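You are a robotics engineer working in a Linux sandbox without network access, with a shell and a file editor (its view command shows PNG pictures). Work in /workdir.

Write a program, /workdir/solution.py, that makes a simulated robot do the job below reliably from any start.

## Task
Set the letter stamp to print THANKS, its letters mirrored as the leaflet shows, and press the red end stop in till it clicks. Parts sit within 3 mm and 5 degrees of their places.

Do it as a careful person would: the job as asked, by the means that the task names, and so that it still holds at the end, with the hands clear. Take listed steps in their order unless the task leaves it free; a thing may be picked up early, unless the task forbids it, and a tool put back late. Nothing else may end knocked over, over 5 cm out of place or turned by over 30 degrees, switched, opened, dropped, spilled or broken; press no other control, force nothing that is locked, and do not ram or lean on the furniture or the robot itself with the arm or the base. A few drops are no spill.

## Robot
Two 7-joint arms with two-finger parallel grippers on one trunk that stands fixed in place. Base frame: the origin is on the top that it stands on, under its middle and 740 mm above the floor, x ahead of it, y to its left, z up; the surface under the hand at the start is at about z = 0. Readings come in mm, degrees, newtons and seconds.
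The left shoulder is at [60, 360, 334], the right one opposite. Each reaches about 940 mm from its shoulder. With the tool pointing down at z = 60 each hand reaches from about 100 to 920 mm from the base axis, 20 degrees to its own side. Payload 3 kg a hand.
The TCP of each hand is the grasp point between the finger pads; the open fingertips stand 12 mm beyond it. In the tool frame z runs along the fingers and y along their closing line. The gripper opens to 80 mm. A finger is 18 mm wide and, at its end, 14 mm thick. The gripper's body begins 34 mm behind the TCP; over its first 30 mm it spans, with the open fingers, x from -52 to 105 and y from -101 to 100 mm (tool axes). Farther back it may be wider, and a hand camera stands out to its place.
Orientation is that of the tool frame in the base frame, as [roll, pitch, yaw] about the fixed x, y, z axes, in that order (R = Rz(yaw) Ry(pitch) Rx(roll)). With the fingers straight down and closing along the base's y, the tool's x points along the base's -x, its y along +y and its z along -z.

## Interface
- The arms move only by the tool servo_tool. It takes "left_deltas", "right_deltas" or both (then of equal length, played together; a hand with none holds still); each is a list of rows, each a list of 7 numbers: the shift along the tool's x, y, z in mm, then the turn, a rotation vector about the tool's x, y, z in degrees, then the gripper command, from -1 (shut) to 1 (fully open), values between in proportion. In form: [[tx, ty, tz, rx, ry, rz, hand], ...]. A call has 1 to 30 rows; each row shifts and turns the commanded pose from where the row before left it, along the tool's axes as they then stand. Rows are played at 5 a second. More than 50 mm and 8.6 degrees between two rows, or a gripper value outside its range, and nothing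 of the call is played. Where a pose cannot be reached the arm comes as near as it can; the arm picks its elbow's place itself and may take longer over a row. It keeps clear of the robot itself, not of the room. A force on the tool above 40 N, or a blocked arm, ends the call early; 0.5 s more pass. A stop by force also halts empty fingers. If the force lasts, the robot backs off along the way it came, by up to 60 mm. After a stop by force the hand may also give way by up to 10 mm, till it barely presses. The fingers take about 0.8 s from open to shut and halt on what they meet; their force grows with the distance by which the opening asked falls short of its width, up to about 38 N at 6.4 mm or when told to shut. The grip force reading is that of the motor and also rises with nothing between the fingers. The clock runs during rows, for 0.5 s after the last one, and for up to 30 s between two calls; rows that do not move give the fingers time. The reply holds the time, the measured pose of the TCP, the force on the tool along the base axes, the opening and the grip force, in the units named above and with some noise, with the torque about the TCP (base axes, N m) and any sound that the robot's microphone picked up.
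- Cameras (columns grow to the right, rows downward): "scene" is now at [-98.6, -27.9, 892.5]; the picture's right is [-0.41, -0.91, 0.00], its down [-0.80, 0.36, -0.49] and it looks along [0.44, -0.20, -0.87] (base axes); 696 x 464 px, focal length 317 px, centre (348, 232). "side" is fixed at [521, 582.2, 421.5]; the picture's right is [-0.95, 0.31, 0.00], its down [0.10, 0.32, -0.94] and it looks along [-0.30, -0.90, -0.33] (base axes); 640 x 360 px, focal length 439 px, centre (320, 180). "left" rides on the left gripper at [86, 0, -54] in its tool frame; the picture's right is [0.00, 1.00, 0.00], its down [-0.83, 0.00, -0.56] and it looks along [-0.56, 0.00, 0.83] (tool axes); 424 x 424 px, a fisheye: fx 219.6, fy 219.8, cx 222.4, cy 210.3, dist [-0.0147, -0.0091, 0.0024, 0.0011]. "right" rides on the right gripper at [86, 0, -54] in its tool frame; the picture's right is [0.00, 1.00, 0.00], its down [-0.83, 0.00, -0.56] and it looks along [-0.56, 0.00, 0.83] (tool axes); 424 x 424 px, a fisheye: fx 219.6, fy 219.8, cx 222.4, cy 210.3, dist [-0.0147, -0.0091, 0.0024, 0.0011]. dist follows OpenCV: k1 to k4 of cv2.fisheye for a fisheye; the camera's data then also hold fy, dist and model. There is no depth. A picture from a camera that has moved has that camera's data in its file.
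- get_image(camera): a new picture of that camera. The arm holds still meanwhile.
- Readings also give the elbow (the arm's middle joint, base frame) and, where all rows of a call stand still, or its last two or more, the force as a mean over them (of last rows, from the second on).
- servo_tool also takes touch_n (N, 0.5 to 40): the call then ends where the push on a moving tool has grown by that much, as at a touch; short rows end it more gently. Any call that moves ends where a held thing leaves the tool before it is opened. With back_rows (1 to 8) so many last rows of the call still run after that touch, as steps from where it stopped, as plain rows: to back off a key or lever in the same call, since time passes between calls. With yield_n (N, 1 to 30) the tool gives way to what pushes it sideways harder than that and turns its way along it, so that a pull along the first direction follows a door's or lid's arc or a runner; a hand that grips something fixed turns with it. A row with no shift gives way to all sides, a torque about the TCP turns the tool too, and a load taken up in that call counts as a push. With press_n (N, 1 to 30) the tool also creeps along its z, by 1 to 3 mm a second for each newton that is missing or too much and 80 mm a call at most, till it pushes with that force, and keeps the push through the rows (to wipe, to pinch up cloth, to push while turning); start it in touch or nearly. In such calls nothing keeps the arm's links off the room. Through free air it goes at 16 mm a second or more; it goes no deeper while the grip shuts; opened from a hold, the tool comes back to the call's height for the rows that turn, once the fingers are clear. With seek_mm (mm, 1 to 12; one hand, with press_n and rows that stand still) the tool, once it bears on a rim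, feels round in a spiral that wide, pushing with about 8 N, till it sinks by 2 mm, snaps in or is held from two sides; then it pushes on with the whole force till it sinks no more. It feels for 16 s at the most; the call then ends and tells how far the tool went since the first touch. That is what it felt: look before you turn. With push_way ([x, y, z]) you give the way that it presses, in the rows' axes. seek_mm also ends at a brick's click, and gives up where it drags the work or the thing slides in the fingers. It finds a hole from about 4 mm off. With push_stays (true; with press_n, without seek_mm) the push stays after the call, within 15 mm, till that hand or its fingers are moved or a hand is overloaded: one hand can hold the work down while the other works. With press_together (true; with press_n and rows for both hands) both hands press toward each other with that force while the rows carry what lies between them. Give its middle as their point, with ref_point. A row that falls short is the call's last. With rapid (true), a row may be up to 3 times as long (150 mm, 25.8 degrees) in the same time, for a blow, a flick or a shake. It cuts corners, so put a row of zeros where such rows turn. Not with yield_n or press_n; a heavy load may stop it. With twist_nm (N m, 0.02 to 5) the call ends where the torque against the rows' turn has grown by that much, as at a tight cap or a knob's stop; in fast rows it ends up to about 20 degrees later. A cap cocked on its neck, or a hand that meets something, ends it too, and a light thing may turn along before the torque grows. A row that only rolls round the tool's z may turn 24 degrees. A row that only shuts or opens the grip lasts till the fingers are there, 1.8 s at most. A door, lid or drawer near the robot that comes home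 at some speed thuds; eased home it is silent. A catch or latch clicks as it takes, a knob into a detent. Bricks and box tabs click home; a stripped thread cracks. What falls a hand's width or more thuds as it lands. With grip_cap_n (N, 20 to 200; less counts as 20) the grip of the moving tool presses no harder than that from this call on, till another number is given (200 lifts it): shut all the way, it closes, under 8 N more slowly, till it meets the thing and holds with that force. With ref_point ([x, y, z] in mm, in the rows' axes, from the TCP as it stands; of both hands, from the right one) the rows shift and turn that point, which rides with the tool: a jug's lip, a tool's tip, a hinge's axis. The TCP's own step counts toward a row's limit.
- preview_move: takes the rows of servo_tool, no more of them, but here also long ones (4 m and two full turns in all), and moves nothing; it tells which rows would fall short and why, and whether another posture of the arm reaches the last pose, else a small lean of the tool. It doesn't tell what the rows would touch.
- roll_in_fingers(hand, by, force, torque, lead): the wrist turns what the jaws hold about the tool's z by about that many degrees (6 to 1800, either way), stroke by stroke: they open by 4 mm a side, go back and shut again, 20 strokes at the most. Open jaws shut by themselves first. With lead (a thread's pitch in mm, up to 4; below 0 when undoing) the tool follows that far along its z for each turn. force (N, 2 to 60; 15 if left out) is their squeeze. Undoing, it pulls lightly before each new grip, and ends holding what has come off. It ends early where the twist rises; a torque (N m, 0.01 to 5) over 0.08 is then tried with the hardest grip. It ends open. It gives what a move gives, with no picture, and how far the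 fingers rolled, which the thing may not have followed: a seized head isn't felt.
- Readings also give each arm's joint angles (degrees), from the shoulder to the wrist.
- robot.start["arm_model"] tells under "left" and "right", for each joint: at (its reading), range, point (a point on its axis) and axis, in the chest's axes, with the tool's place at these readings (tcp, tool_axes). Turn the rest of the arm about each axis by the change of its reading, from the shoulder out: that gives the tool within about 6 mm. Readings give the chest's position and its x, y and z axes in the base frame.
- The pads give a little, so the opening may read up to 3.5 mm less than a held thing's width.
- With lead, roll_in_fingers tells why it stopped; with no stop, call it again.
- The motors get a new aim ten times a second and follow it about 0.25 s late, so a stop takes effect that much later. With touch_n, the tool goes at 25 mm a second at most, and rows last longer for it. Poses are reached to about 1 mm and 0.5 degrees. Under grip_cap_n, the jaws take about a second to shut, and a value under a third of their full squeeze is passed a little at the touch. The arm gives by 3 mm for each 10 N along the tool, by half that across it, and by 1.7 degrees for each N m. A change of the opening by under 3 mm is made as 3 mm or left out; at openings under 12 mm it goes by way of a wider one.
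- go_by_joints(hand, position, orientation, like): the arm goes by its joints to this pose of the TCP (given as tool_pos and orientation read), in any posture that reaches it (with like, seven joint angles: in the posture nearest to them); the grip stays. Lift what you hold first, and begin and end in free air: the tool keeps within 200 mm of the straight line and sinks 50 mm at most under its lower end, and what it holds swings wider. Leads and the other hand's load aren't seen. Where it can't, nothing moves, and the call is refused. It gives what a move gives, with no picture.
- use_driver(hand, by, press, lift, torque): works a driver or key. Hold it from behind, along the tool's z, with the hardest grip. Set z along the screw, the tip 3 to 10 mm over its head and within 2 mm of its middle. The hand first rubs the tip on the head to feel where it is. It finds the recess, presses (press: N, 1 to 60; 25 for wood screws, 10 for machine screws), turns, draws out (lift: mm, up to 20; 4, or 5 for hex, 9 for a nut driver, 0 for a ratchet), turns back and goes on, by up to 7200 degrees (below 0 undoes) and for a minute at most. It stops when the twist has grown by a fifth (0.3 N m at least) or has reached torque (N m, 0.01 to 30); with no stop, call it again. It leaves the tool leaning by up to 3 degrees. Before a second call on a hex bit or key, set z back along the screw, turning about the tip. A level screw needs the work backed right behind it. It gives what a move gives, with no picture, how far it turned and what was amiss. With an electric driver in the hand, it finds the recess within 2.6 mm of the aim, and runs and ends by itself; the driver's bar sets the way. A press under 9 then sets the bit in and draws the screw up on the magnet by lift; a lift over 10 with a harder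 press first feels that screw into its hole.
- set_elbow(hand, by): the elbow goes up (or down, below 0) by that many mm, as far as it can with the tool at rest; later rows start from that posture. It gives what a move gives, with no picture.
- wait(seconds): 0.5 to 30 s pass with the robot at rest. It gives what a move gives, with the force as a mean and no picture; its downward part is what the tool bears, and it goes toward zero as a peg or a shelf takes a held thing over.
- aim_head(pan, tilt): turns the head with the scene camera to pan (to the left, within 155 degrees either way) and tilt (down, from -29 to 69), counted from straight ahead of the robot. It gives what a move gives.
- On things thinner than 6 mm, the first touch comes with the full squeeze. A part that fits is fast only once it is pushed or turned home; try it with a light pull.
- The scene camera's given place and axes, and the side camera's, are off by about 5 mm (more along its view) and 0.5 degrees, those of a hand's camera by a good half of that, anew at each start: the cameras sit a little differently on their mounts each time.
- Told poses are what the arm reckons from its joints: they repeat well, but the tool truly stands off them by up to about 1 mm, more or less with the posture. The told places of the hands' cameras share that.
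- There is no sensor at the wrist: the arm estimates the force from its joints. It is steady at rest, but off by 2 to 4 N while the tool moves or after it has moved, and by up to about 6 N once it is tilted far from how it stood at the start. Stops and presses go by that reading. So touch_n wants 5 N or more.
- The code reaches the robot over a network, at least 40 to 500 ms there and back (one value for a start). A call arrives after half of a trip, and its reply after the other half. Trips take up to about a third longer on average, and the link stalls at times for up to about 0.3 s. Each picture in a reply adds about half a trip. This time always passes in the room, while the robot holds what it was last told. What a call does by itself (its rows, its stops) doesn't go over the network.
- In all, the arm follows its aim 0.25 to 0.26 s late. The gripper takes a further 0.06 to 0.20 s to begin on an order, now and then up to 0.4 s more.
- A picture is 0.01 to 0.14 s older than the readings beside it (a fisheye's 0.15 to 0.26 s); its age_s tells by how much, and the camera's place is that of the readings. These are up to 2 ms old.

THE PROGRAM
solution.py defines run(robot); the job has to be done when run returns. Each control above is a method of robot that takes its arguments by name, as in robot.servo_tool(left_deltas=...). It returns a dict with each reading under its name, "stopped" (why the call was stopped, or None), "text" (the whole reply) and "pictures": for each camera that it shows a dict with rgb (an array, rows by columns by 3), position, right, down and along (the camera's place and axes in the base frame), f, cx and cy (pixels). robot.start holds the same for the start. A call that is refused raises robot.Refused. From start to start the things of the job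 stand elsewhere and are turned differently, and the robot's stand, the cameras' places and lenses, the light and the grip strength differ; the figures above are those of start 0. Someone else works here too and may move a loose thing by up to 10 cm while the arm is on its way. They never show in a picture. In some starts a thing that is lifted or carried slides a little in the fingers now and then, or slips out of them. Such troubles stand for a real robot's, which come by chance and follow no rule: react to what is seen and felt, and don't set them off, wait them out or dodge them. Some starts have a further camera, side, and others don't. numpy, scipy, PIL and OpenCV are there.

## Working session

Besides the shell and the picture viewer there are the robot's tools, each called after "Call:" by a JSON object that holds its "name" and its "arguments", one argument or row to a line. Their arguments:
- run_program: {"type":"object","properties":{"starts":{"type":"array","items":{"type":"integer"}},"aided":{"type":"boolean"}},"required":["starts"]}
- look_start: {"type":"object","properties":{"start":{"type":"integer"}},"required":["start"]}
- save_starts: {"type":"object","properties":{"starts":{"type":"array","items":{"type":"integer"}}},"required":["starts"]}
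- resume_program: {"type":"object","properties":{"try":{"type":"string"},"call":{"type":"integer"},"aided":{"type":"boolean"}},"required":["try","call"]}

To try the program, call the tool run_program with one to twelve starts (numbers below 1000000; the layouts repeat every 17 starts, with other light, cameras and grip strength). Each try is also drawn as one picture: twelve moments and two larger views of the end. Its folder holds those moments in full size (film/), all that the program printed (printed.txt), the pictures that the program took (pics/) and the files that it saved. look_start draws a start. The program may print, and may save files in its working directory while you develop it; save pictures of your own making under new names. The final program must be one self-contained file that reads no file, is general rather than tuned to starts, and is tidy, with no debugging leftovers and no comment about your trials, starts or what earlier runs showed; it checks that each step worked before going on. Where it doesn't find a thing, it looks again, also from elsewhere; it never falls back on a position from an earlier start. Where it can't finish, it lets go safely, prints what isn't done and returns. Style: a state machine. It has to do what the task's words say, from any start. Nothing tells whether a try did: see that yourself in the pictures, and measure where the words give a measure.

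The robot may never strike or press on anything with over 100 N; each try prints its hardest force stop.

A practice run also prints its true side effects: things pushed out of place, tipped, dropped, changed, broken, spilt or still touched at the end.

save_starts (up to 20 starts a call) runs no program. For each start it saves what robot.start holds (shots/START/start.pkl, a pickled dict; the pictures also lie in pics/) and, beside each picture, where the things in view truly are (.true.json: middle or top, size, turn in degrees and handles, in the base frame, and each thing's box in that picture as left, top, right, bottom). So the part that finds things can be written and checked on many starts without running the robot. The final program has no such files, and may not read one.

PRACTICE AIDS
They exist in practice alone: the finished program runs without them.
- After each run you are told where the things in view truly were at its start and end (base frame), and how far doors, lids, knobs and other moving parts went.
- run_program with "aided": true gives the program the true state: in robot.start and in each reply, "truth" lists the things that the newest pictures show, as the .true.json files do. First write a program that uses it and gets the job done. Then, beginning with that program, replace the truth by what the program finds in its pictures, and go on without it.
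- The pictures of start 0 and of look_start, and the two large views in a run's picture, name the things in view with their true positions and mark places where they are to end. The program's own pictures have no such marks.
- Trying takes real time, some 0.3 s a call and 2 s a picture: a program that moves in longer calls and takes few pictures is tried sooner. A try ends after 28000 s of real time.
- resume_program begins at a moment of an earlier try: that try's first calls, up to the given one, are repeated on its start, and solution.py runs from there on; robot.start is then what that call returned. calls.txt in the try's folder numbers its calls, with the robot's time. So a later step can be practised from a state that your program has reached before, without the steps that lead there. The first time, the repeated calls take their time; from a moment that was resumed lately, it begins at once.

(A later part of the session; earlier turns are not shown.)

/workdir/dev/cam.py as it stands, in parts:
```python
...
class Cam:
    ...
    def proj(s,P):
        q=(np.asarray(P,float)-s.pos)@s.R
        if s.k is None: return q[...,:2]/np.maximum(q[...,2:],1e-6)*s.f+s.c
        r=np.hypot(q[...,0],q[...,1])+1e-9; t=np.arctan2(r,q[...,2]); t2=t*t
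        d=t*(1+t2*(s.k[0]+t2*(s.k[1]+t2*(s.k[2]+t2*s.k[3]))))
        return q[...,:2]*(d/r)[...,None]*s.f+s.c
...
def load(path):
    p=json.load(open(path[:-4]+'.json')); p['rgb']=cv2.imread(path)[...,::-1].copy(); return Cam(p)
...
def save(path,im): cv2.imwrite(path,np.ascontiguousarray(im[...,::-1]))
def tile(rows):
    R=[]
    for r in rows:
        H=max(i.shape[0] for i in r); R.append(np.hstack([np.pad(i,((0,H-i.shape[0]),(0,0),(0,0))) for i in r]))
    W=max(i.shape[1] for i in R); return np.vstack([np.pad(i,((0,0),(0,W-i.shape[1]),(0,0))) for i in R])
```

View /workdir/v/a.png

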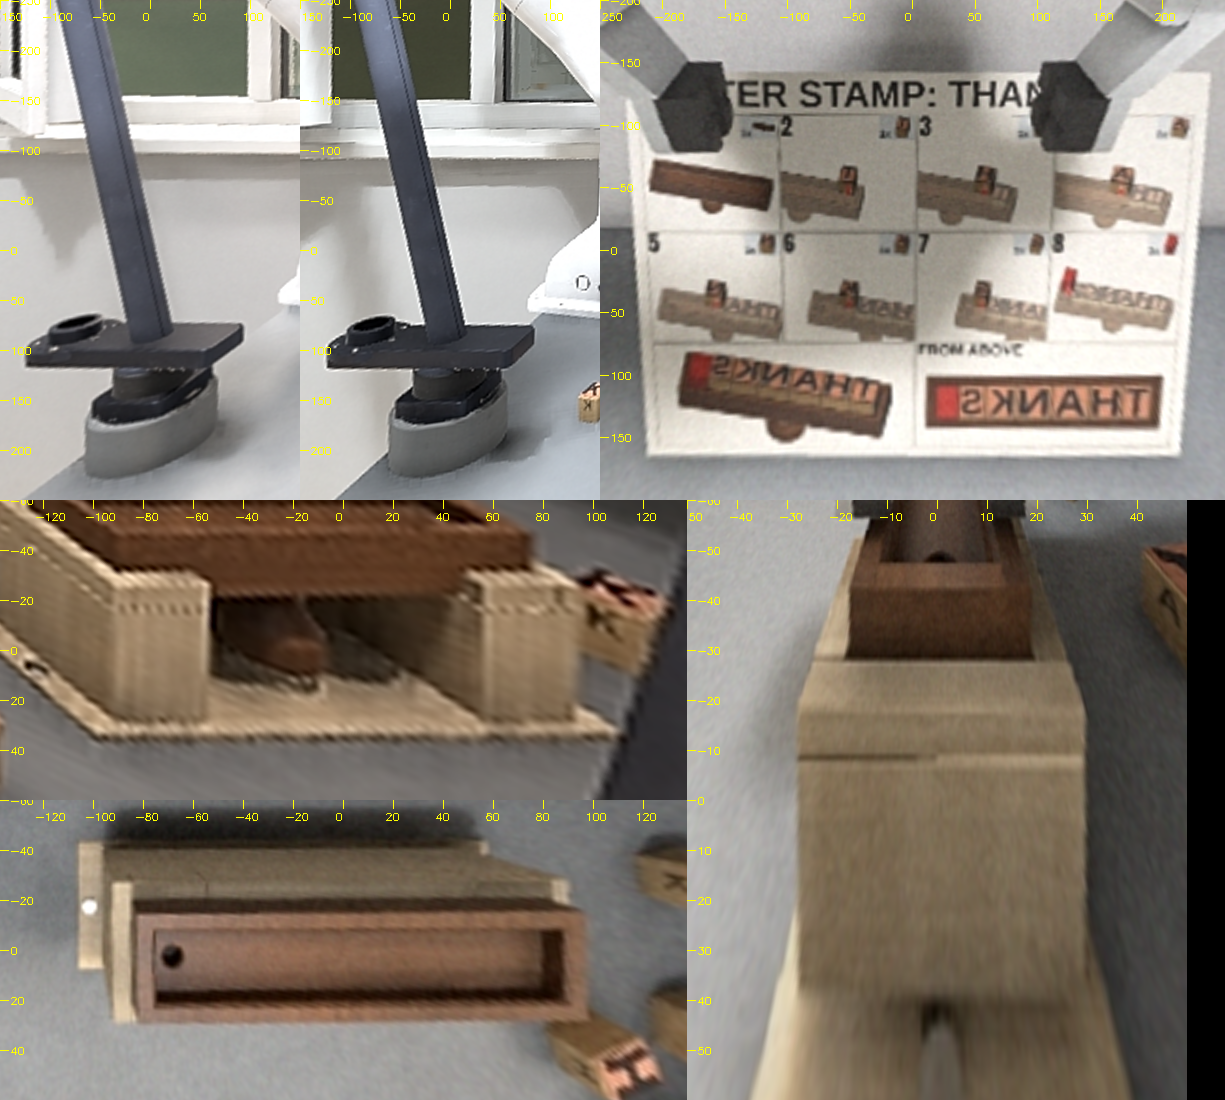

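```bash
mkdir -p /workdir/src; cd /workdir
cat > src/10_geometry.py <<'EOF'
"""Set the letter stamp to THANKS and press its end stop home.

Lengths are in mm, angles in degrees, and a pose is a 4 x 4 matrix in the base frame.
"""
import itertools
from collections import namedtuple

import cv2
import numpy as np
from scipy.optimize import least_squares
from scipy.spatial.transform import Rotation


class Setback(Exception):
    """A step did not work out; the job may go on by looking and trying again."""


# ---------------------------------------------------------------- geometry

def shift(x=0.0, y=0.0, z=0.0):
    pose = np.eye(4)
    pose[:3, 3] = x, y, z
    return pose


def spin(vector):
    """The turn by a rotation vector."""
    pose = np.eye(4)
    pose[:3, :3] = cv2.Rodrigues(np.radians(np.asarray(vector, float)))[0]
    return pose


def turn(axis, angle):
    return spin(np.eye(3)["xyz".index(axis)] * angle)


def level(x, y, yaw, z=0.0):
    return shift(x, y, z) @ turn("z", yaw)


def downward(heading, tilt):
    """Fingers down, the camera's side toward `heading` and raised by `tilt`."""
    return turn("z", heading) @ turn("x", 180) @ turn("y", tilt)


def inverse(pose):
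    back = np.eye(4)
    back[:3, :3] = pose[:3, :3].T
    back[:3, 3] = -pose[:3, :3].T @ pose[:3, 3]
    return back


def carry(pose, points):
    return np.asarray(points, float) @ pose[:3, :3].T + pose[:3, 3]


def rotation_vector(pose):
    return Rotation.from_matrix(pose[:3, :3]).as_rotvec(degrees=True)


def heading_of(pose):
    return np.degrees(np.arctan2(pose[1, 0], pose[0, 0]))


def apart(a, b):
    """The distance and the angle between two poses."""
    step = inverse(a) @ b
    return np.linalg.norm(step[:3, 3]), np.linalg.norm(rotation_vector(step))


def between(a, b, share):
    turned = a @ spin(share * rotation_vector(inverse(a) @ b))
    turned[:3, 3] = a[:3, 3] + share * (b[:3, 3] - a[:3, 3])
    return turned


def unit(vectors):
    return vectors / (np.linalg.norm(vectors, axis=-1, keepdims=True) + 1e-12)


def lattice(*axes):
    return np.stack(np.meshgrid(*axes, indexing="ij"), -1).reshape(-1, len(axes)).astype(float)


def span(low, high, step):
    return np.linspace(low, high, int(np.ceil((high - low) / step)) + 1)


class Box:
    """A box given by its extents in `frame`, swollen by `pad` all round."""

    def __init__(self, x, y, z, frame=np.eye(4), pad=0.0):
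        low, high = np.array([x, y, z], float).T
        self.pose = frame @ shift(*(low + high) / 2)
        self.back = inverse(self.pose)
        self.half = (high - low) / 2
        self.pad = pad

    def moved(self, pose, pad=None):
        extents = np.outer(self.half, [-1, 1])
        return Box(*extents, pose @ self.pose, self.pad if pad is None else pad)

    def corners(self):
        return carry(self.pose, lattice(*np.outer(self.half, [-1, 1])))

    def skin(self, step):
        points = lattice(*(span(-h, h, step) for h in self.half))
        return carry(self.pose, points[np.isclose(np.abs(points), self.half).any(1)])

    def distance(self, points):
        beyond = np.abs(carry(self.back, points)) - self.half
        outside = np.linalg.norm(np.maximum(beyond, 0), axis=-1)
        return outside + np.minimum(beyond.max(-1), 0) - self.pad

    def hides(self, eye, points):
        """Which points the box hides from `eye`."""
        start = carry(self.back, eye)
        way = carry(self.back, points) - start + 1e-9
        reach = (self.half + self.pad) * np.sign(way)
        enter, leave = ((-reach - start) / way).max(-1), ((reach - start) / way).min(-1)
        return (enter < leave) & (enter < 1) & (leave > 0)


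EOF
cat > src/30_robot.py <<'EOF'
# ---------------------------------------------------------------- the robot's shape

SIDES = ("left", "right")
SHOULDER = {"left": np.array([60.0, 360, 334]), "right": np.array([60.0, -360, 334])}
LINKS = ((0, 0, 0), (0, -90, 0), (0, 90, 316), (82.5, 90, 0), (-82.5, -90, 384), (0, 90, 0),
         (88, 90, 207))  # offset, twist and length of each link
JOINT_SIGN = {"left": np.array([-1, 1, -1, -1, -1, -1, -1]),
              "right": np.array([1, 1, 1, -1, 1, -1, 1])}
JOINT_ZERO = np.array([0, 0, 0, 0, 0, 180, 180])
JOINT_LOW = np.array([-164, -99, -164, 6, -164, -33, -209])
JOINT_HIGH = np.array([164, 99, 164, 174, 164, 179, 119])
PARKED = np.array([0.0, -30, 0, 95, 0, 100, 0])

# Balls that enclose the arm: link, centre in the link's frame, radius.
BALLS = np.array([
    (0, 0, -30, -50, 60), (0, 0, -72, 0, 62),
    (1, 0, 0, 72, 62), (1, 0, -50, 32, 62), (1, 0, -105, 0, 62), (1, 0, -160, 0, 60),
    (2, 0, 0, -100, 60), (2, 25, 18, -58, 60), (2, 55, 35, -25, 60), (2, 82, 55, 0, 60),
    (3, 0, 0, 55, 60), (3, -30, 30, 35, 60), (3, -65, 60, 15, 60), (3, -82, 100, 0, 60),
    (4, 0, 0, -235, 60), (4, 0, 18, -190, 58), (4, 0, 55, -145, 45), (4, 0, 80, -105, 38),
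    (4, 0, 88, -60, 42), (4, 0, 82, 0, 54), (4, 0, 42, 0, 54),
    (5, 0, 0, 8, 54), (5, 45, 8, 0, 52), (5, 88, 0, 0, 48), (5, 88, 40, 0, 48),
    (6, 0, 0, -172, 47), (6, 0, 0, -142, 47), (6, 0, 68, -138, 30), (6, 0, -68, -138, 30),
    (6, 0, 70, -72, 38), (6, 0, -70, -72, 38), (6, 0, 0, -72, 45), (6, 91, 0, -63, 20),
    (6, 0, 0, -10, 25)], float)
UPPER_ARM, FOREARM, HAND = slice(0, 10), slice(10, 29), slice(29, None)

HAND_BODY = [Box((-22, 22), (-101, 101), (-55, -34)), Box((-31, 31), (-101, 101), (-117, -55)),
             Box((-52, -31), (-18, 18), (-83, -43)),
             Box((-13, 13), (-13, 13), (-13, 13), shift(91, 0, -64) @ turn("y", -34))]
HAND_SKIN = np.concatenate([box.skin(12) for box in HAND_BODY])
CAMERA_MOUNT = shift(86, 0, -54) @ turn("y", -34.2) @ turn("z", 90)
PAD_MIDDLE, PAD_HALF_WIDTH, PAD_HALF_LENGTH = 4.0, 9.0, 8.0


def fingers(gap):
    pieces = ((9, (0, 14), (-4, 12)), (10, (8, 20), (-14, -4)), (11, (14, 27), (-34, -14)))
    return [Box((-wide, wide), sorted(way * (gap / 2 + np.array(thick))), long)
            for way in (-1, 1) for wide, thick, long in pieces]


def hand_points(gap, load=()):
    """Points all over the hand, and over the boxes that it holds, in the tool frame."""
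    return np.concatenate([HAND_SKIN] + [box.skin(7) for box in [*fingers(gap), *load]])


def link_pose(index, angle):
    offset, twist, length = LINKS[index]
    pose = np.tile(np.eye(4), np.shape(angle) + (1, 1))
    pose[..., 0, 0] = pose[..., 1, 1] = np.cos(angle)
    pose[..., 1, 0] = np.sin(angle)
    pose[..., 0, 1] = -np.sin(angle)
    pose[..., 2, 3] = length
    return shift(offset) @ turn("x", twist) @ pose


def link_frames(side, joints):
    """The poses of the seven links; the last is that of the tool."""
    angles = np.radians(np.asarray(joints) * JOINT_SIGN[side] + JOINT_ZERO)
    frames = [shift(*SHOULDER[side])]
    for index in range(7):
        frames.append(frames[-1] @ link_pose(index, angles[..., index]))
    return np.stack(frames[1:], -3)


def ball_centres(frames):
    own = frames[..., BALLS[:, 0].astype(int), :3, :]
    return np.einsum("...bij,bj->...bi", own[..., :3], BALLS[:, 1:4]) + own[..., 3]


def postures(side, tool, spare=6.0):
    """Joint angles that put the tool at a pose, `spare` degrees inside the joints' ranges."""
    roll = np.radians(np.arange(JOINT_LOW[6], JOINT_HIGH[6], 2.0) * JOINT_SIGN[side][6] + 180)
    wrist = shift(*-SHOULDER[side]) @ tool @ np.linalg.inv(link_pose(6, roll))
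    axes, reach = wrist[:, :3, :3], wrist[:, :3, 3]
    upper, lower = np.hypot(316, 82.5), np.hypot(384, 82.5)
    zero, found = np.zeros_like(roll), []

    def seen_from(frame, vector):
        return np.einsum("nji,nj->ni", frame[:, :3, :3], vector)

    with np.errstate(invalid="ignore"):
        elbow = (np.arccos((upper ** 2 + lower ** 2 - (reach ** 2).sum(1)) / (2 * upper * lower))
                 - np.pi - np.arctan2(82.5, 316) - np.arctan2(82.5, 384))
        straight = link_pose(2, zero) @ link_pose(3, elbow) @ link_pose(4, zero)
        wanted, given = seen_from(straight, straight[:, :3, 3]), seen_from(axes, reach)
        opening = np.arccos(wanted[:, 2] / np.hypot(given[:, 0], given[:, 1]))
        for way, flip in itertools.product((1, -1), repeat=2):
            bend = np.arctan2(given[:, 0], given[:, 1]) + way * opening
            forearm = axes @ link_pose(5, bend)[:, :3, :3].transpose(0, 2, 1)
            got = seen_from(forearm, reach)
            twist = np.arctan2(wanted[:, 1], wanted[:, 0]) - np.arctan2(got[:, 1], got[:, 0])
            below = (link_pose(3, elbow) @ link_pose(4, twist))[:, :3, :3]
            top = forearm @ below.transpose(0, 2, 1)
            found.append(np.stack([np.arctan2(flip * top[:, 1, 2], flip * top[:, 0, 2]),
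                                   flip * np.arccos(np.clip(top[:, 2, 2], -1, 1)),
                                   np.arctan2(flip * top[:, 2, 1], -flip * top[:, 2, 0]),
                                   elbow, twist, bend, roll], 1))
        middle = (JOINT_LOW + JOINT_HIGH) / 2
        joints = (np.degrees(np.concatenate(found)) - JOINT_ZERO) * JOINT_SIGN[side]
        joints = (joints - middle + 180) % 360 - 180 + middle
    inside = (joints > JOINT_LOW + spare) & (joints < JOINT_HIGH - spare)
    return joints[inside.all(1) & (joints[:, 3] > 42)]


def robot_stand():
    """The parts of the robot that stay put: the arms' feet and the camera's mast."""
    boxes = [Box((0, 0), (0, 0), (-50, 30), pad=58), Box((-115, 85), (-30, 30), (80, 108), pad=6),
             Box((-20, 20), (-20, 20), (0, 850), shift(z=100) @ turn("y", -11.5), pad=10),
             Box((-160, -60), (-70, 70), (840, 940), pad=20)]
    for x, y, z in SHOULDER.values():
        boxes += [Box((x - 90, x), (y, y), (0, 70), pad=84), Box((x, x), (y, y), (0, z), pad=68),
                  Box((x - 150, x + 45), (y - 95, y + 95), (0, 15), pad=4)]
    return boxes


class Space:
    """Tells where one arm is free to be."""

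    LINK_MARGIN = 8.0
    PATH_MARGIN = 15.0

    def __init__(self, side, boxes, other_joints):
        self.side = side
        other = SIDES[side == "left"]
        centres = ball_centres(link_frames(other, other_joints))
        self.other_arm = np.c_[centres, BALLS[:, 4] + 15]
        self.boxes = list(boxes)
        self.all_boxes = self.boxes + robot_stand()

    def hand_room(self, tools, points):
        """How far points of the hand stay from everything, for each tool pose."""
        tools = np.asarray(tools).reshape(-1, 4, 4)
        middle = (points.min(0) + points.max(0)) / 2
        radius = np.linalg.norm(points - middle, axis=1).max()
        centres = tools[:, :3, :3] @ middle + tools[:, :3, 3]
        placed = points @ tools[:, :3, :3].transpose(0, 2, 1) + tools[:, None, :3, 3]
        room = np.full(len(tools), 30.0)
        for box in self.all_boxes:
            near = box.distance(centres) - radius < room
            if near.any():
                room[near] = np.minimum(room[near], box.distance(placed[near]).min(1))
        return room

    def arm_room(self, joints):
        """How far the links stay from everything and from each other, for each posture."""
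        balls = np.insert(ball_centres(link_frames(self.side, joints)), 3, BALLS[:, 4], axis=-1)

        def gaps(a, b):
            length = np.linalg.norm(a[..., :, None, :3] - b[..., None, :, :3], axis=-1)
            return (length - a[..., :, None, 3] - b[..., None, :, 3]).min((-1, -2))

        room = [gaps(balls, self.other_arm), gaps(balls[:, 19:], balls[:, :6]),
                gaps(balls[:, HAND], balls[:, :17])]
        for links, boxes in ((UPPER_ARM, self.boxes), (FOREARM, self.all_boxes)):
            own = balls[:, links]
            room += [(box.distance(own[..., :3]) - own[..., 3]).min(1) for box in boxes]
        return np.min(room, 0) - self.LINK_MARGIN

    def room(self, joints, points):
        tools = link_frames(self.side, joints)[:, 6]
        return np.minimum(self.arm_room(joints), self.hand_room(tools, points))

    def posture(self, tools, near):
        """The best posture for the first tool pose from which the others can be reached too.

        Returns the posture and its cost, or None.
        """
        options = cost = None
        for tool in tools:
            joints = postures(self.side, tool)
            if len(joints):
                room = self.arm_room(joints)
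                spare = np.minimum(joints - JOINT_LOW, JOINT_HIGH - joints)
                strain = (np.maximum(25 - spare, 0) ** 2).sum(1) / 5 + 2 * np.maximum(25 - room, 0)
                joints, strain = joints[room > 0], strain[room > 0]
            if not len(joints):
                return None
            if options is None:
                options, last = joints, joints
                cost = strain + 0.5 * np.linalg.norm(joints - near, axis=1)
                cost += 0.4 * np.abs(joints[:, [0, 2, 4]]).sum(1)
            else:
                change = np.linalg.norm(last[:, None] - joints, axis=2)
                nearest = change.argmin(1)
                cost = cost + np.where(change.min(1) < 40, strain[nearest], np.inf)
                last = joints[nearest]
        best = cost.argmin()
        return (options[best], cost[best]) if np.isfinite(cost[best]) else None

    def route(self, start, goal, points):
        """Postures from start to goal with free straight joint moves between them, or None."""
        ends = np.array([start, goal])
        at_ends = self.room(ends, points)

        def free(a, b):
            steps = np.linspace(a, b, int(np.abs(b - a) @ [8, 8, 6, 6, 3, 3, 1.5] / 14) + 2)
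            away = np.linalg.norm(steps[:, None] - ends, axis=2)
            needed = np.minimum(self.PATH_MARGIN, (at_ends - 1.5 + 0.3 * away).min(1))
            return all((self.room(steps[k::4], points) >= needed[k::4]).all()
                       for k in range(min(4, len(steps))))

        if free(start, goal):
            return [goal]
        path = self._search(start, goal, free)
        if path is None:
            return None
        short = [0]
        while short[-1] < len(path) - 1:
            here = short[-1]
            short.append(next(k for k in range(len(path) - 1, here, -1)
                              if k == here + 1 or free(path[here], path[k])))
        return [path[k] for k in short[1:]]

    @staticmethod
    def _search(start, goal, free):
        """Grow a tree of postures from each end, toward ever bolder detours, till they meet."""
        random = np.random.default_rng(0)
        trees = [[[start]], [[goal]]]
        for attempt in range(600):
            grown, other = trees[attempt % 2], trees[1 - attempt % 2]
            aim = start + random.random() * (goal - start) + [0, -12, 0, 0, 0, 0, 0]
            aim = np.clip(aim + random.normal(0, 6 + attempt / 6, 7), JOINT_LOW + 6, JOINT_HIGH - 6)
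            branch = min(grown, key=lambda chain: np.linalg.norm(chain[-1] - aim))
            if attempt % 4 > 1:
                aim = branch[-1] + unit(aim - branch[-1] + random.normal(0, 15, 7)) * 15
                aim = np.clip(aim, JOINT_LOW + 6, JOINT_HIGH - 6)
            if not free(branch[-1], aim):
                continue
            grown.append(branch + [aim])
            meeting = min(other, key=lambda chain: np.linalg.norm(chain[-1] - aim))
            if free(aim, meeting[-1]):
                path = grown[-1] + meeting[::-1]
                return path[::-1] if attempt % 2 else path
        return None


EOF
cat > src/50_arm.py <<'EOF'
# ---------------------------------------------------------------- moving

class Arm:
    """One arm with its gripper and camera."""

    def __init__(self, robot, readings, side):
        self.robot, self.readings, self.side = robot, readings, side
        self.aim = self.tool
        self.grip = 1.0
        self.mount = CAMERA_MOUNT
        self.heard = ""

    def _read(self, name):
        return np.array(self.readings[f"{self.side}_{name}"], float)

    @property
    def tool(self):
        pose = shift(*self._read("tool_pos"))
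        pose[:3, :3] = Rotation.from_euler("xyz", self._read("orientation"), True).as_matrix()
        return pose

    @property
    def joints(self):
        return self._read("joint angles")

    @property
    def gap(self):
        return float(self._read("finger_gap"))

    @property
    def force(self):
        return self._read("ft_force")

    def _note(self, reply):
        self.readings.update(reply)
        self.heard += " ".join(line for line in reply["text"].splitlines() if "heard" in line)
        return reply["stopped"]

    def _servo(self, rows, **options):
        rows = [[*map(float, row), self.grip] for row in rows]
        return self._note(self.robot.servo_tool(**{f"{self.side}_deltas": rows}, **options))

    def move(self, target, speed=120.0, touch=None, rest=0):
        """Go straight to a pose. Returns None, or why the arm stopped on the way."""
        start = self.aim
        length, angle = apart(start, target)
        count = int(np.clip(np.ceil(max(5 * length / speed, angle / 6)), 1, 30 - rest))
        poses = [between(start, target, k / count) for k in range(count + 1)]
        steps = [inverse(a) @ b for a, b in zip(poses, poses[1:])]
        rows = [[*step[:3, 3], *rotation_vector(step)] for step in steps] + [[0] * 6] * rest
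        stopped = self._servo(rows, **({"touch_n": touch} if touch else {}))
        self.aim = target
        if stopped and "on the row's line" in stopped:
            way = target[:3, 3] - start[:3, 3]
            self.aim = between(start, target, (self.tool[:3, 3] - start[:3, 3]) @ way / (way @ way))
        elif stopped:
            self.aim = self.tool
        return stopped

    def open_to(self, gap):
        self.grip = float(np.clip(gap / 40 - 1, -1, 1))
        if self._servo([[0] * 6]):
            self.aim = self.tool

    def swing(self, joints):
        """Go to a posture by the joints, in pieces short enough to keep to the straight way."""
        start = self.joints
        count = int(np.ceil((np.abs(joints - start) / [45, 35, 60, 45, 90, 60, 170]).max()))
        for k in range(1, count + 1):
            like = start + (joints - start) * k / count
            tool = link_frames(self.side, like)[6]
            angles = Rotation.from_matrix(tool[:3, :3]).as_euler("xyz", True)
            try:
                stopped = self._note(self.robot.go_by_joints(
                    hand=self.side, position=tool[:3, 3].tolist(), orientation=angles.tolist(),
                    like=like.tolist()))
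            except self.robot.Refused as refusal:
                raise Setback(f"the {self.side} arm was refused a move: {refusal}")
            self.aim = self.tool if stopped else tool
            if stopped:
                raise Setback(f"the {self.side} arm was stopped: {stopped}")


EOF
cat > dev/e3.py <<'EOF'
import pickle, time
def room_boxes(H, leaf):
    B=[Box((-3000,3000),(-3000,3000),(-500,0),H),Box((378,900),(-3000,3000),(-500,3000),H,10),Box((-3000,3000),(412,900),(-500,3000),H,10),
       Box((318,400),(-3000,-45),(175,208),H,10),Box((-84.5,84.5),(-20.5,20.5),(0,75),H,3),Box((-107,107),(-29,29),(0,58),H,3),
       Box((-1200,-365),(-300,412),(0,40),H,5),Box((-720,-520),(140,350),(0,140),H,10),
       Box((-210,210),(0,305),(-200,0),leaf@turn('x',60),8)]
    return B
def run(robot):
    np.set_printoptions(suppress=True,precision=2,linewidth=200)
    rd=dict(robot.start); arms={s:Arm(robot,rd,s) for s in SIDES}
    T={t['name']:t for t in rd['truth']}
    H=level(*T['stamp holder']['centre'][:2],-90); lf=T['stamp leaflet']; leaf=level(*lf['centre'][:2],lf['yaw'])@shift(0,-96)
    boxes=room_boxes(H,leaf)+[Box((-20,20),(-20,20),(0,32),level(*t['centre'][:2],0)) for n,t in T.items() if 'block' in n or 'stop' in n]
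    log=[]
    def space(s): return Space(s,boxes,arms[SIDES[s=='left']].joints)
    def goto(s,q):
        t=time.process_time(); r=space(s).route(arms[s].joints,q,hand_points(80)); 
        if r is None: print('no route'); return False
        try:
            for w in r: arms[s].swing(w)
        except Setback as e: print(e); return False
        print(s,len(r),'cpu',round(time.process_time()-t,2),'t',rd['time'],q.round(),'err',(inverse(arms[s].aim)@arms[s].tool)[:3,3],np.abs(arms[s].joints-q).max().round(1)); return True
    def view(s,tag,cam,heading,tilt,rng=(0,)):
        for dh in rng:
            R=downward(heading+dh,tilt); tool=shift(*(np.array(cam)-R[:3,:3]@[86,0,-54]))@R
            sp=space(s)
            if sp.hand_room(tool,hand_points(80))[0]<8: continue
            o=sp.posture([tool],arms[s].joints)
            if o is None or not goto(s,o[0]): continue
            arms[s].move(arms[s].aim)
            log.append((tag,s,robot.get_image(camera=s)['pictures'][s],{k:v for k,v in rd.items() if k not in('pictures','text','arm_model','truth')})); return
        print('no view',tag)
    try:
        goto('right',PARKED)
        hx,hy=H[:2,3]
        for s in SIDES:
            for hd,ti,dy,z in [(180,20,0,300),(180,20,200,300),(180,20,-200,300),(90,0,50,190),(90,30,-30,230),(180,0,0,190),(180,30,0,230),(-90,0,-50,190),(-90,30,30,230),(0,0,0,190),(0,30,0,230)]:
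                view(s,'holder',[hx,hy+dy,z],hd,ti)
            for n,t in T.items():
                if ('block' in n or 'stop' in n) and (t['centre'][1]>hy-90)==(s=='left'):
                    for hd in (90,180,-90):
                        d=20*np.array([np.cos(np.radians(hd)),np.sin(np.radians(hd))])*(3 if hd==180 else 0.5)
                        view(s,n,[*(t['centre'][:2]+d),108],hd,0,(0,30,-30))
            goto(s,PARKED)
    finally:
        pickle.dump((T,log),open('log.pkl','wb'))
EOF
cat src/10_geometry.py src/30_robot.py src/50_arm.py dev/e3.py > solution.py
cat > dev/t1.py <<'EOF'
import sys; sys.path.insert(0,'dev'); sys.path.insert(0,'.')
from cam import *
import solution as S, pickle, time
L=pickle.load(open('runs/004_start0/log.pkl','rb'))
ims=[]
for c,p,st in L:
    if c in('side','scene'):
        cam=Cam(p); im=p['rgb'].copy()
        for h in S.SIDES:
            F=S.link_frames(h,st[h+'_joint angles'])
            for b,r in zip(S.ball_centres(F),S.BALLS[:,4]):
                d=(b-cam.pos)@cam.R[:,2]
                if d>100: cv2.circle(im,tuple(cam.proj(b).astype(int)),int(r*cam.f[0]/d),(0,255,0),1)
            for u in cam.proj(S.carry(F[6],S.hand_points(st[h+'_finger_gap']))): cv2.circle(im,tuple(u.astype(int)),0,(255,0,0),1)
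        ims.append(im)
save('v/a.png',tile([[ims[3],ims[4]],[ims[0],ims[6]]]))
T=S.link_frames('left',[24.2, 33.3, 37.4, 111.8, -28.2, 44.6, 77.8])[6]; t=time.time(); q=S.postures('left',T); print(len(q),time.time()-t, np.abs(S.link_frames('left',q)[:,6]-T).max())
print(S.CAMERA_MOUNT.round(3), S.link_frames('right',S.PARKED)[6].round(2), len(S.hand_points(80)))
EOF
python3 dev/t1.py
```

```text
63 0.0014808177947998047 5.684341886080801e-13
[[  0.     -0.827  -0.562  86.   ]
 [  1.      0.      0.      0.   ]
 [  0.     -0.562   0.827 -54.   ]
 [  0.      0.      0.      1.   ]] [[-9.7000e-01 -0.0000e+00  2.6000e-01  4.2518e+02]
 [-0.0000e+00  1.0000e+00 -0.0000e+00 -3.6000e+02]
 [-2.6000e-01 -0.0000e+00 -9.7000e-01  7.0880e+02]
 [ 0.0000e+00  0.0000e+00  0.0000e+00  1.0000e+00]] 1078
```

View /workdir/v/a.png

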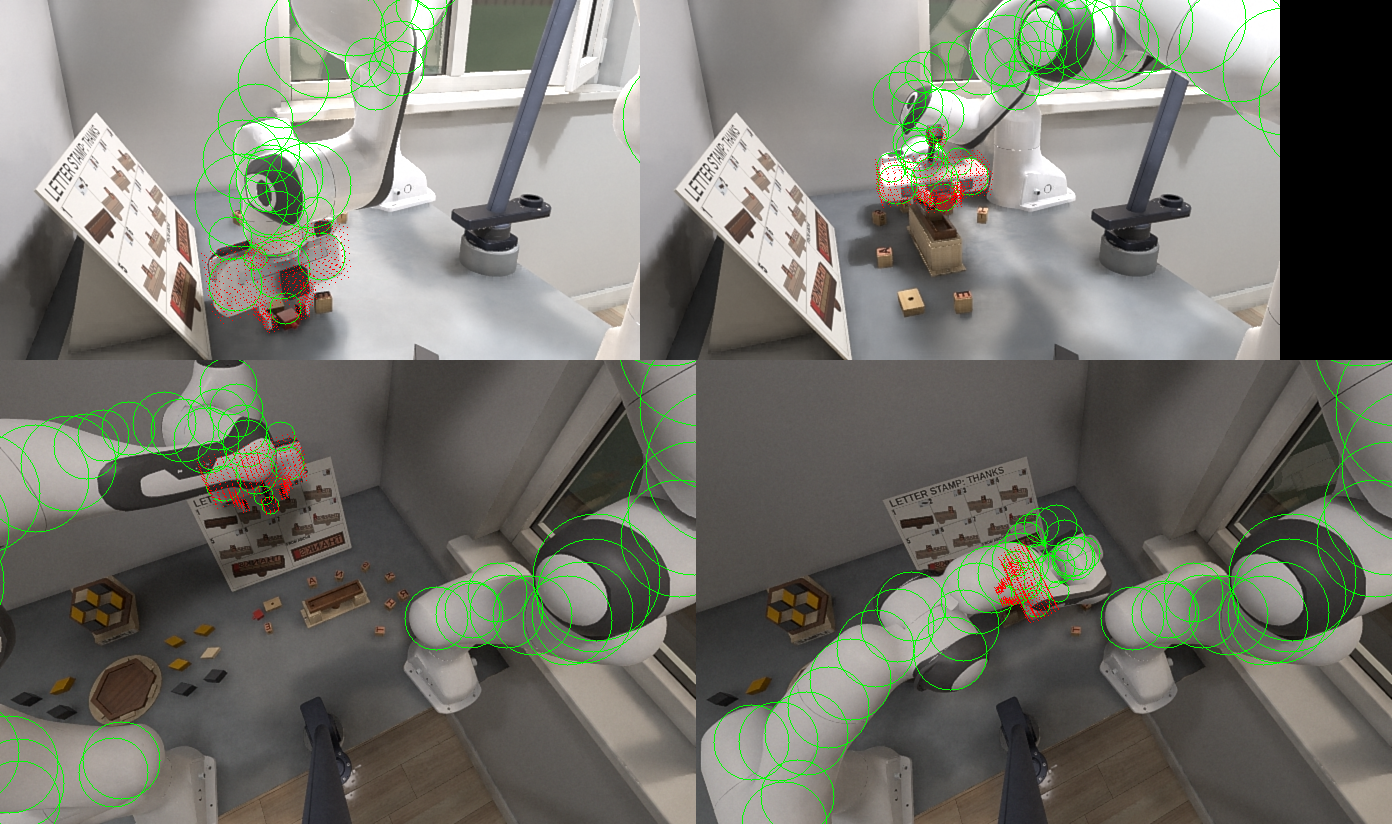

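```bash
cd /workdir; python3 - <<'EOF'
import re
s=open('src/30_robot.py').read()
s=s.replace('''def ball_centres(frames):
    own = frames[..., BALLS[:, 0].astype(int), :3, :]
    return np.einsum("...bij,bj->...bi", own[..., :3], BALLS[:, 1:4]) + own[..., 3]
''','''def arm_balls(side, joints):
    """Centre and radius of each ball; the left arm is the mirror image of the right."""
    link = BALLS[:, 0].astype(int)
    centres = BALLS[:, 1:4].copy()
    if side == "left":
        centres[np.arange(len(link)), 1 + link % 2] *= -1
    frames = link_frames(side, joints)[..., link, :3, :]
    centres = np.einsum("...bij,bj->...bi", frames[..., :3], centres) + frames[..., 3]
    return np.insert(centres, 3, BALLS[:, 4], axis=-1)
''')
s=s.replace('''        other = SIDES[side == "left"]
        centres = ball_centres(link_frames(other, other_joints))
        self.other_arm = np.c_[centres, BALLS[:, 4] + 15]
''','''        self.other_arm = arm_balls(SIDES[side == "left"], other_joints) + [0, 0, 0, 15]
''')
s=s.replace("np.insert(ball_centres(link_frames(self.side, joints)), 3, BALLS[:, 4], axis=-1)","arm_balls(self.side, joints)")
open('src/30_robot.py','w').write(s)
s=open('dev/t1.py').read()
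s=s.replace("S.ball_centres(F)","S.arm_balls(h,st[h+'_joint angles'])[:,:3]")
s=s.replace("ims=[]","ims=[]\nfor k in (1,2,10):\n    st=pickle.load(open(f'shots/{k}/start.pkl','rb')); L.append(('scene',st['pictures']['scene'],st))")
s=s.replace("[[ims[3],ims[4]],[ims[0],ims[6]]]","[[ims[3],ims[-1]],[ims[-2],ims[-3]]]")
open('dev/t1.py','w').write(s)
EOF
cat src/10_geometry.py src/30_robot.py src/50_arm.py dev/e3.py > solution.py; python3 dev/t1.py >/dev/null
```

```text
(no output)
```

View /workdir/v/a.png

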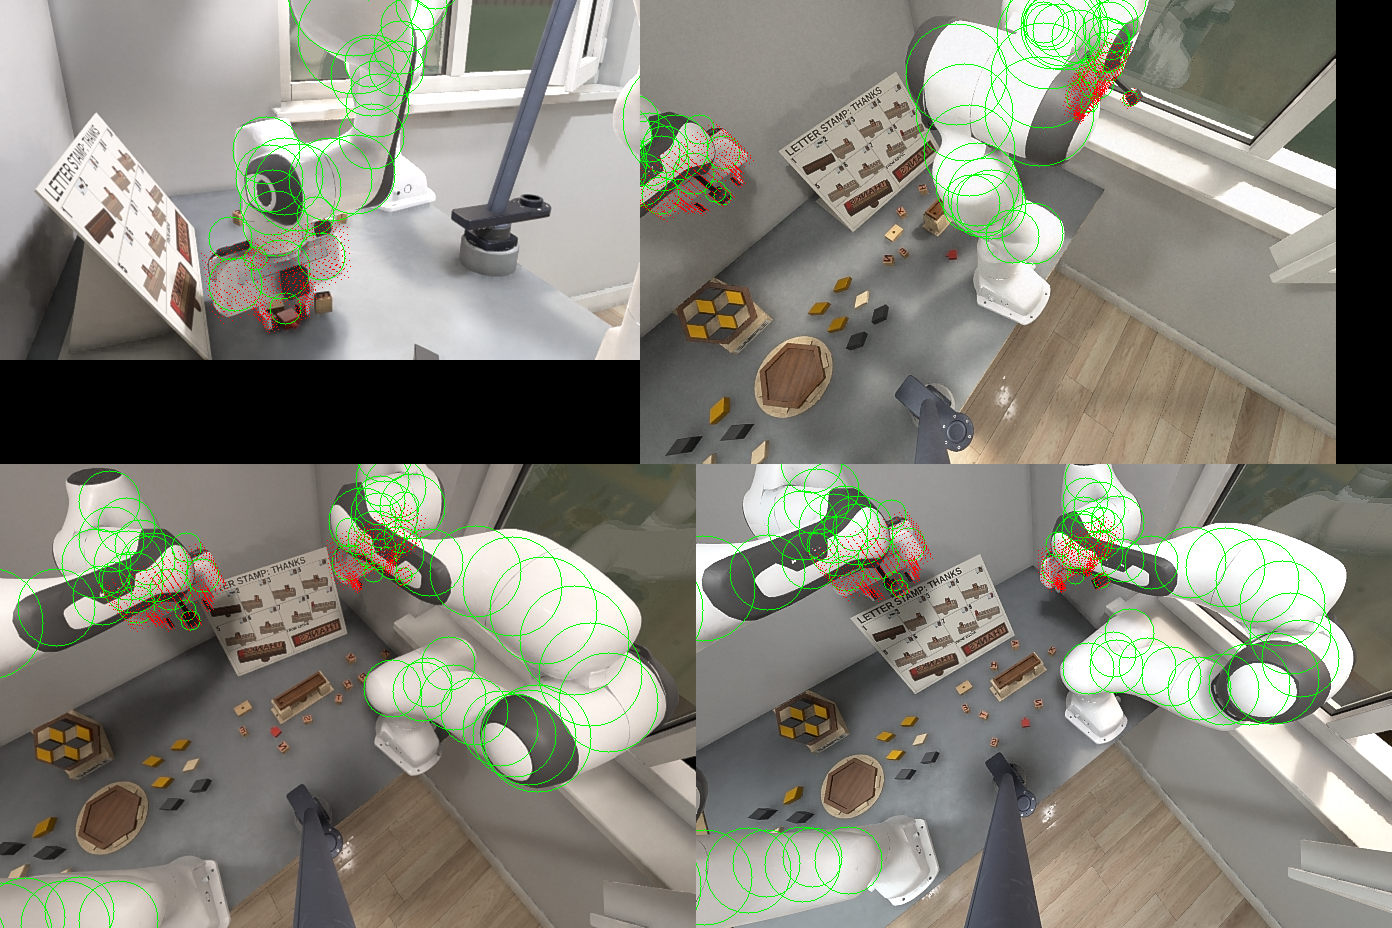

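```bash
cd /workdir; sed -i 's/(5, 88, 40, 0, 48),/(5, 88, 55, 0, 48),/' src/30_robot.py; cat src/10_geometry.py src/30_robot.py src/50_arm.py dev/e3.py > solution.py
```

```text
(no output)
```

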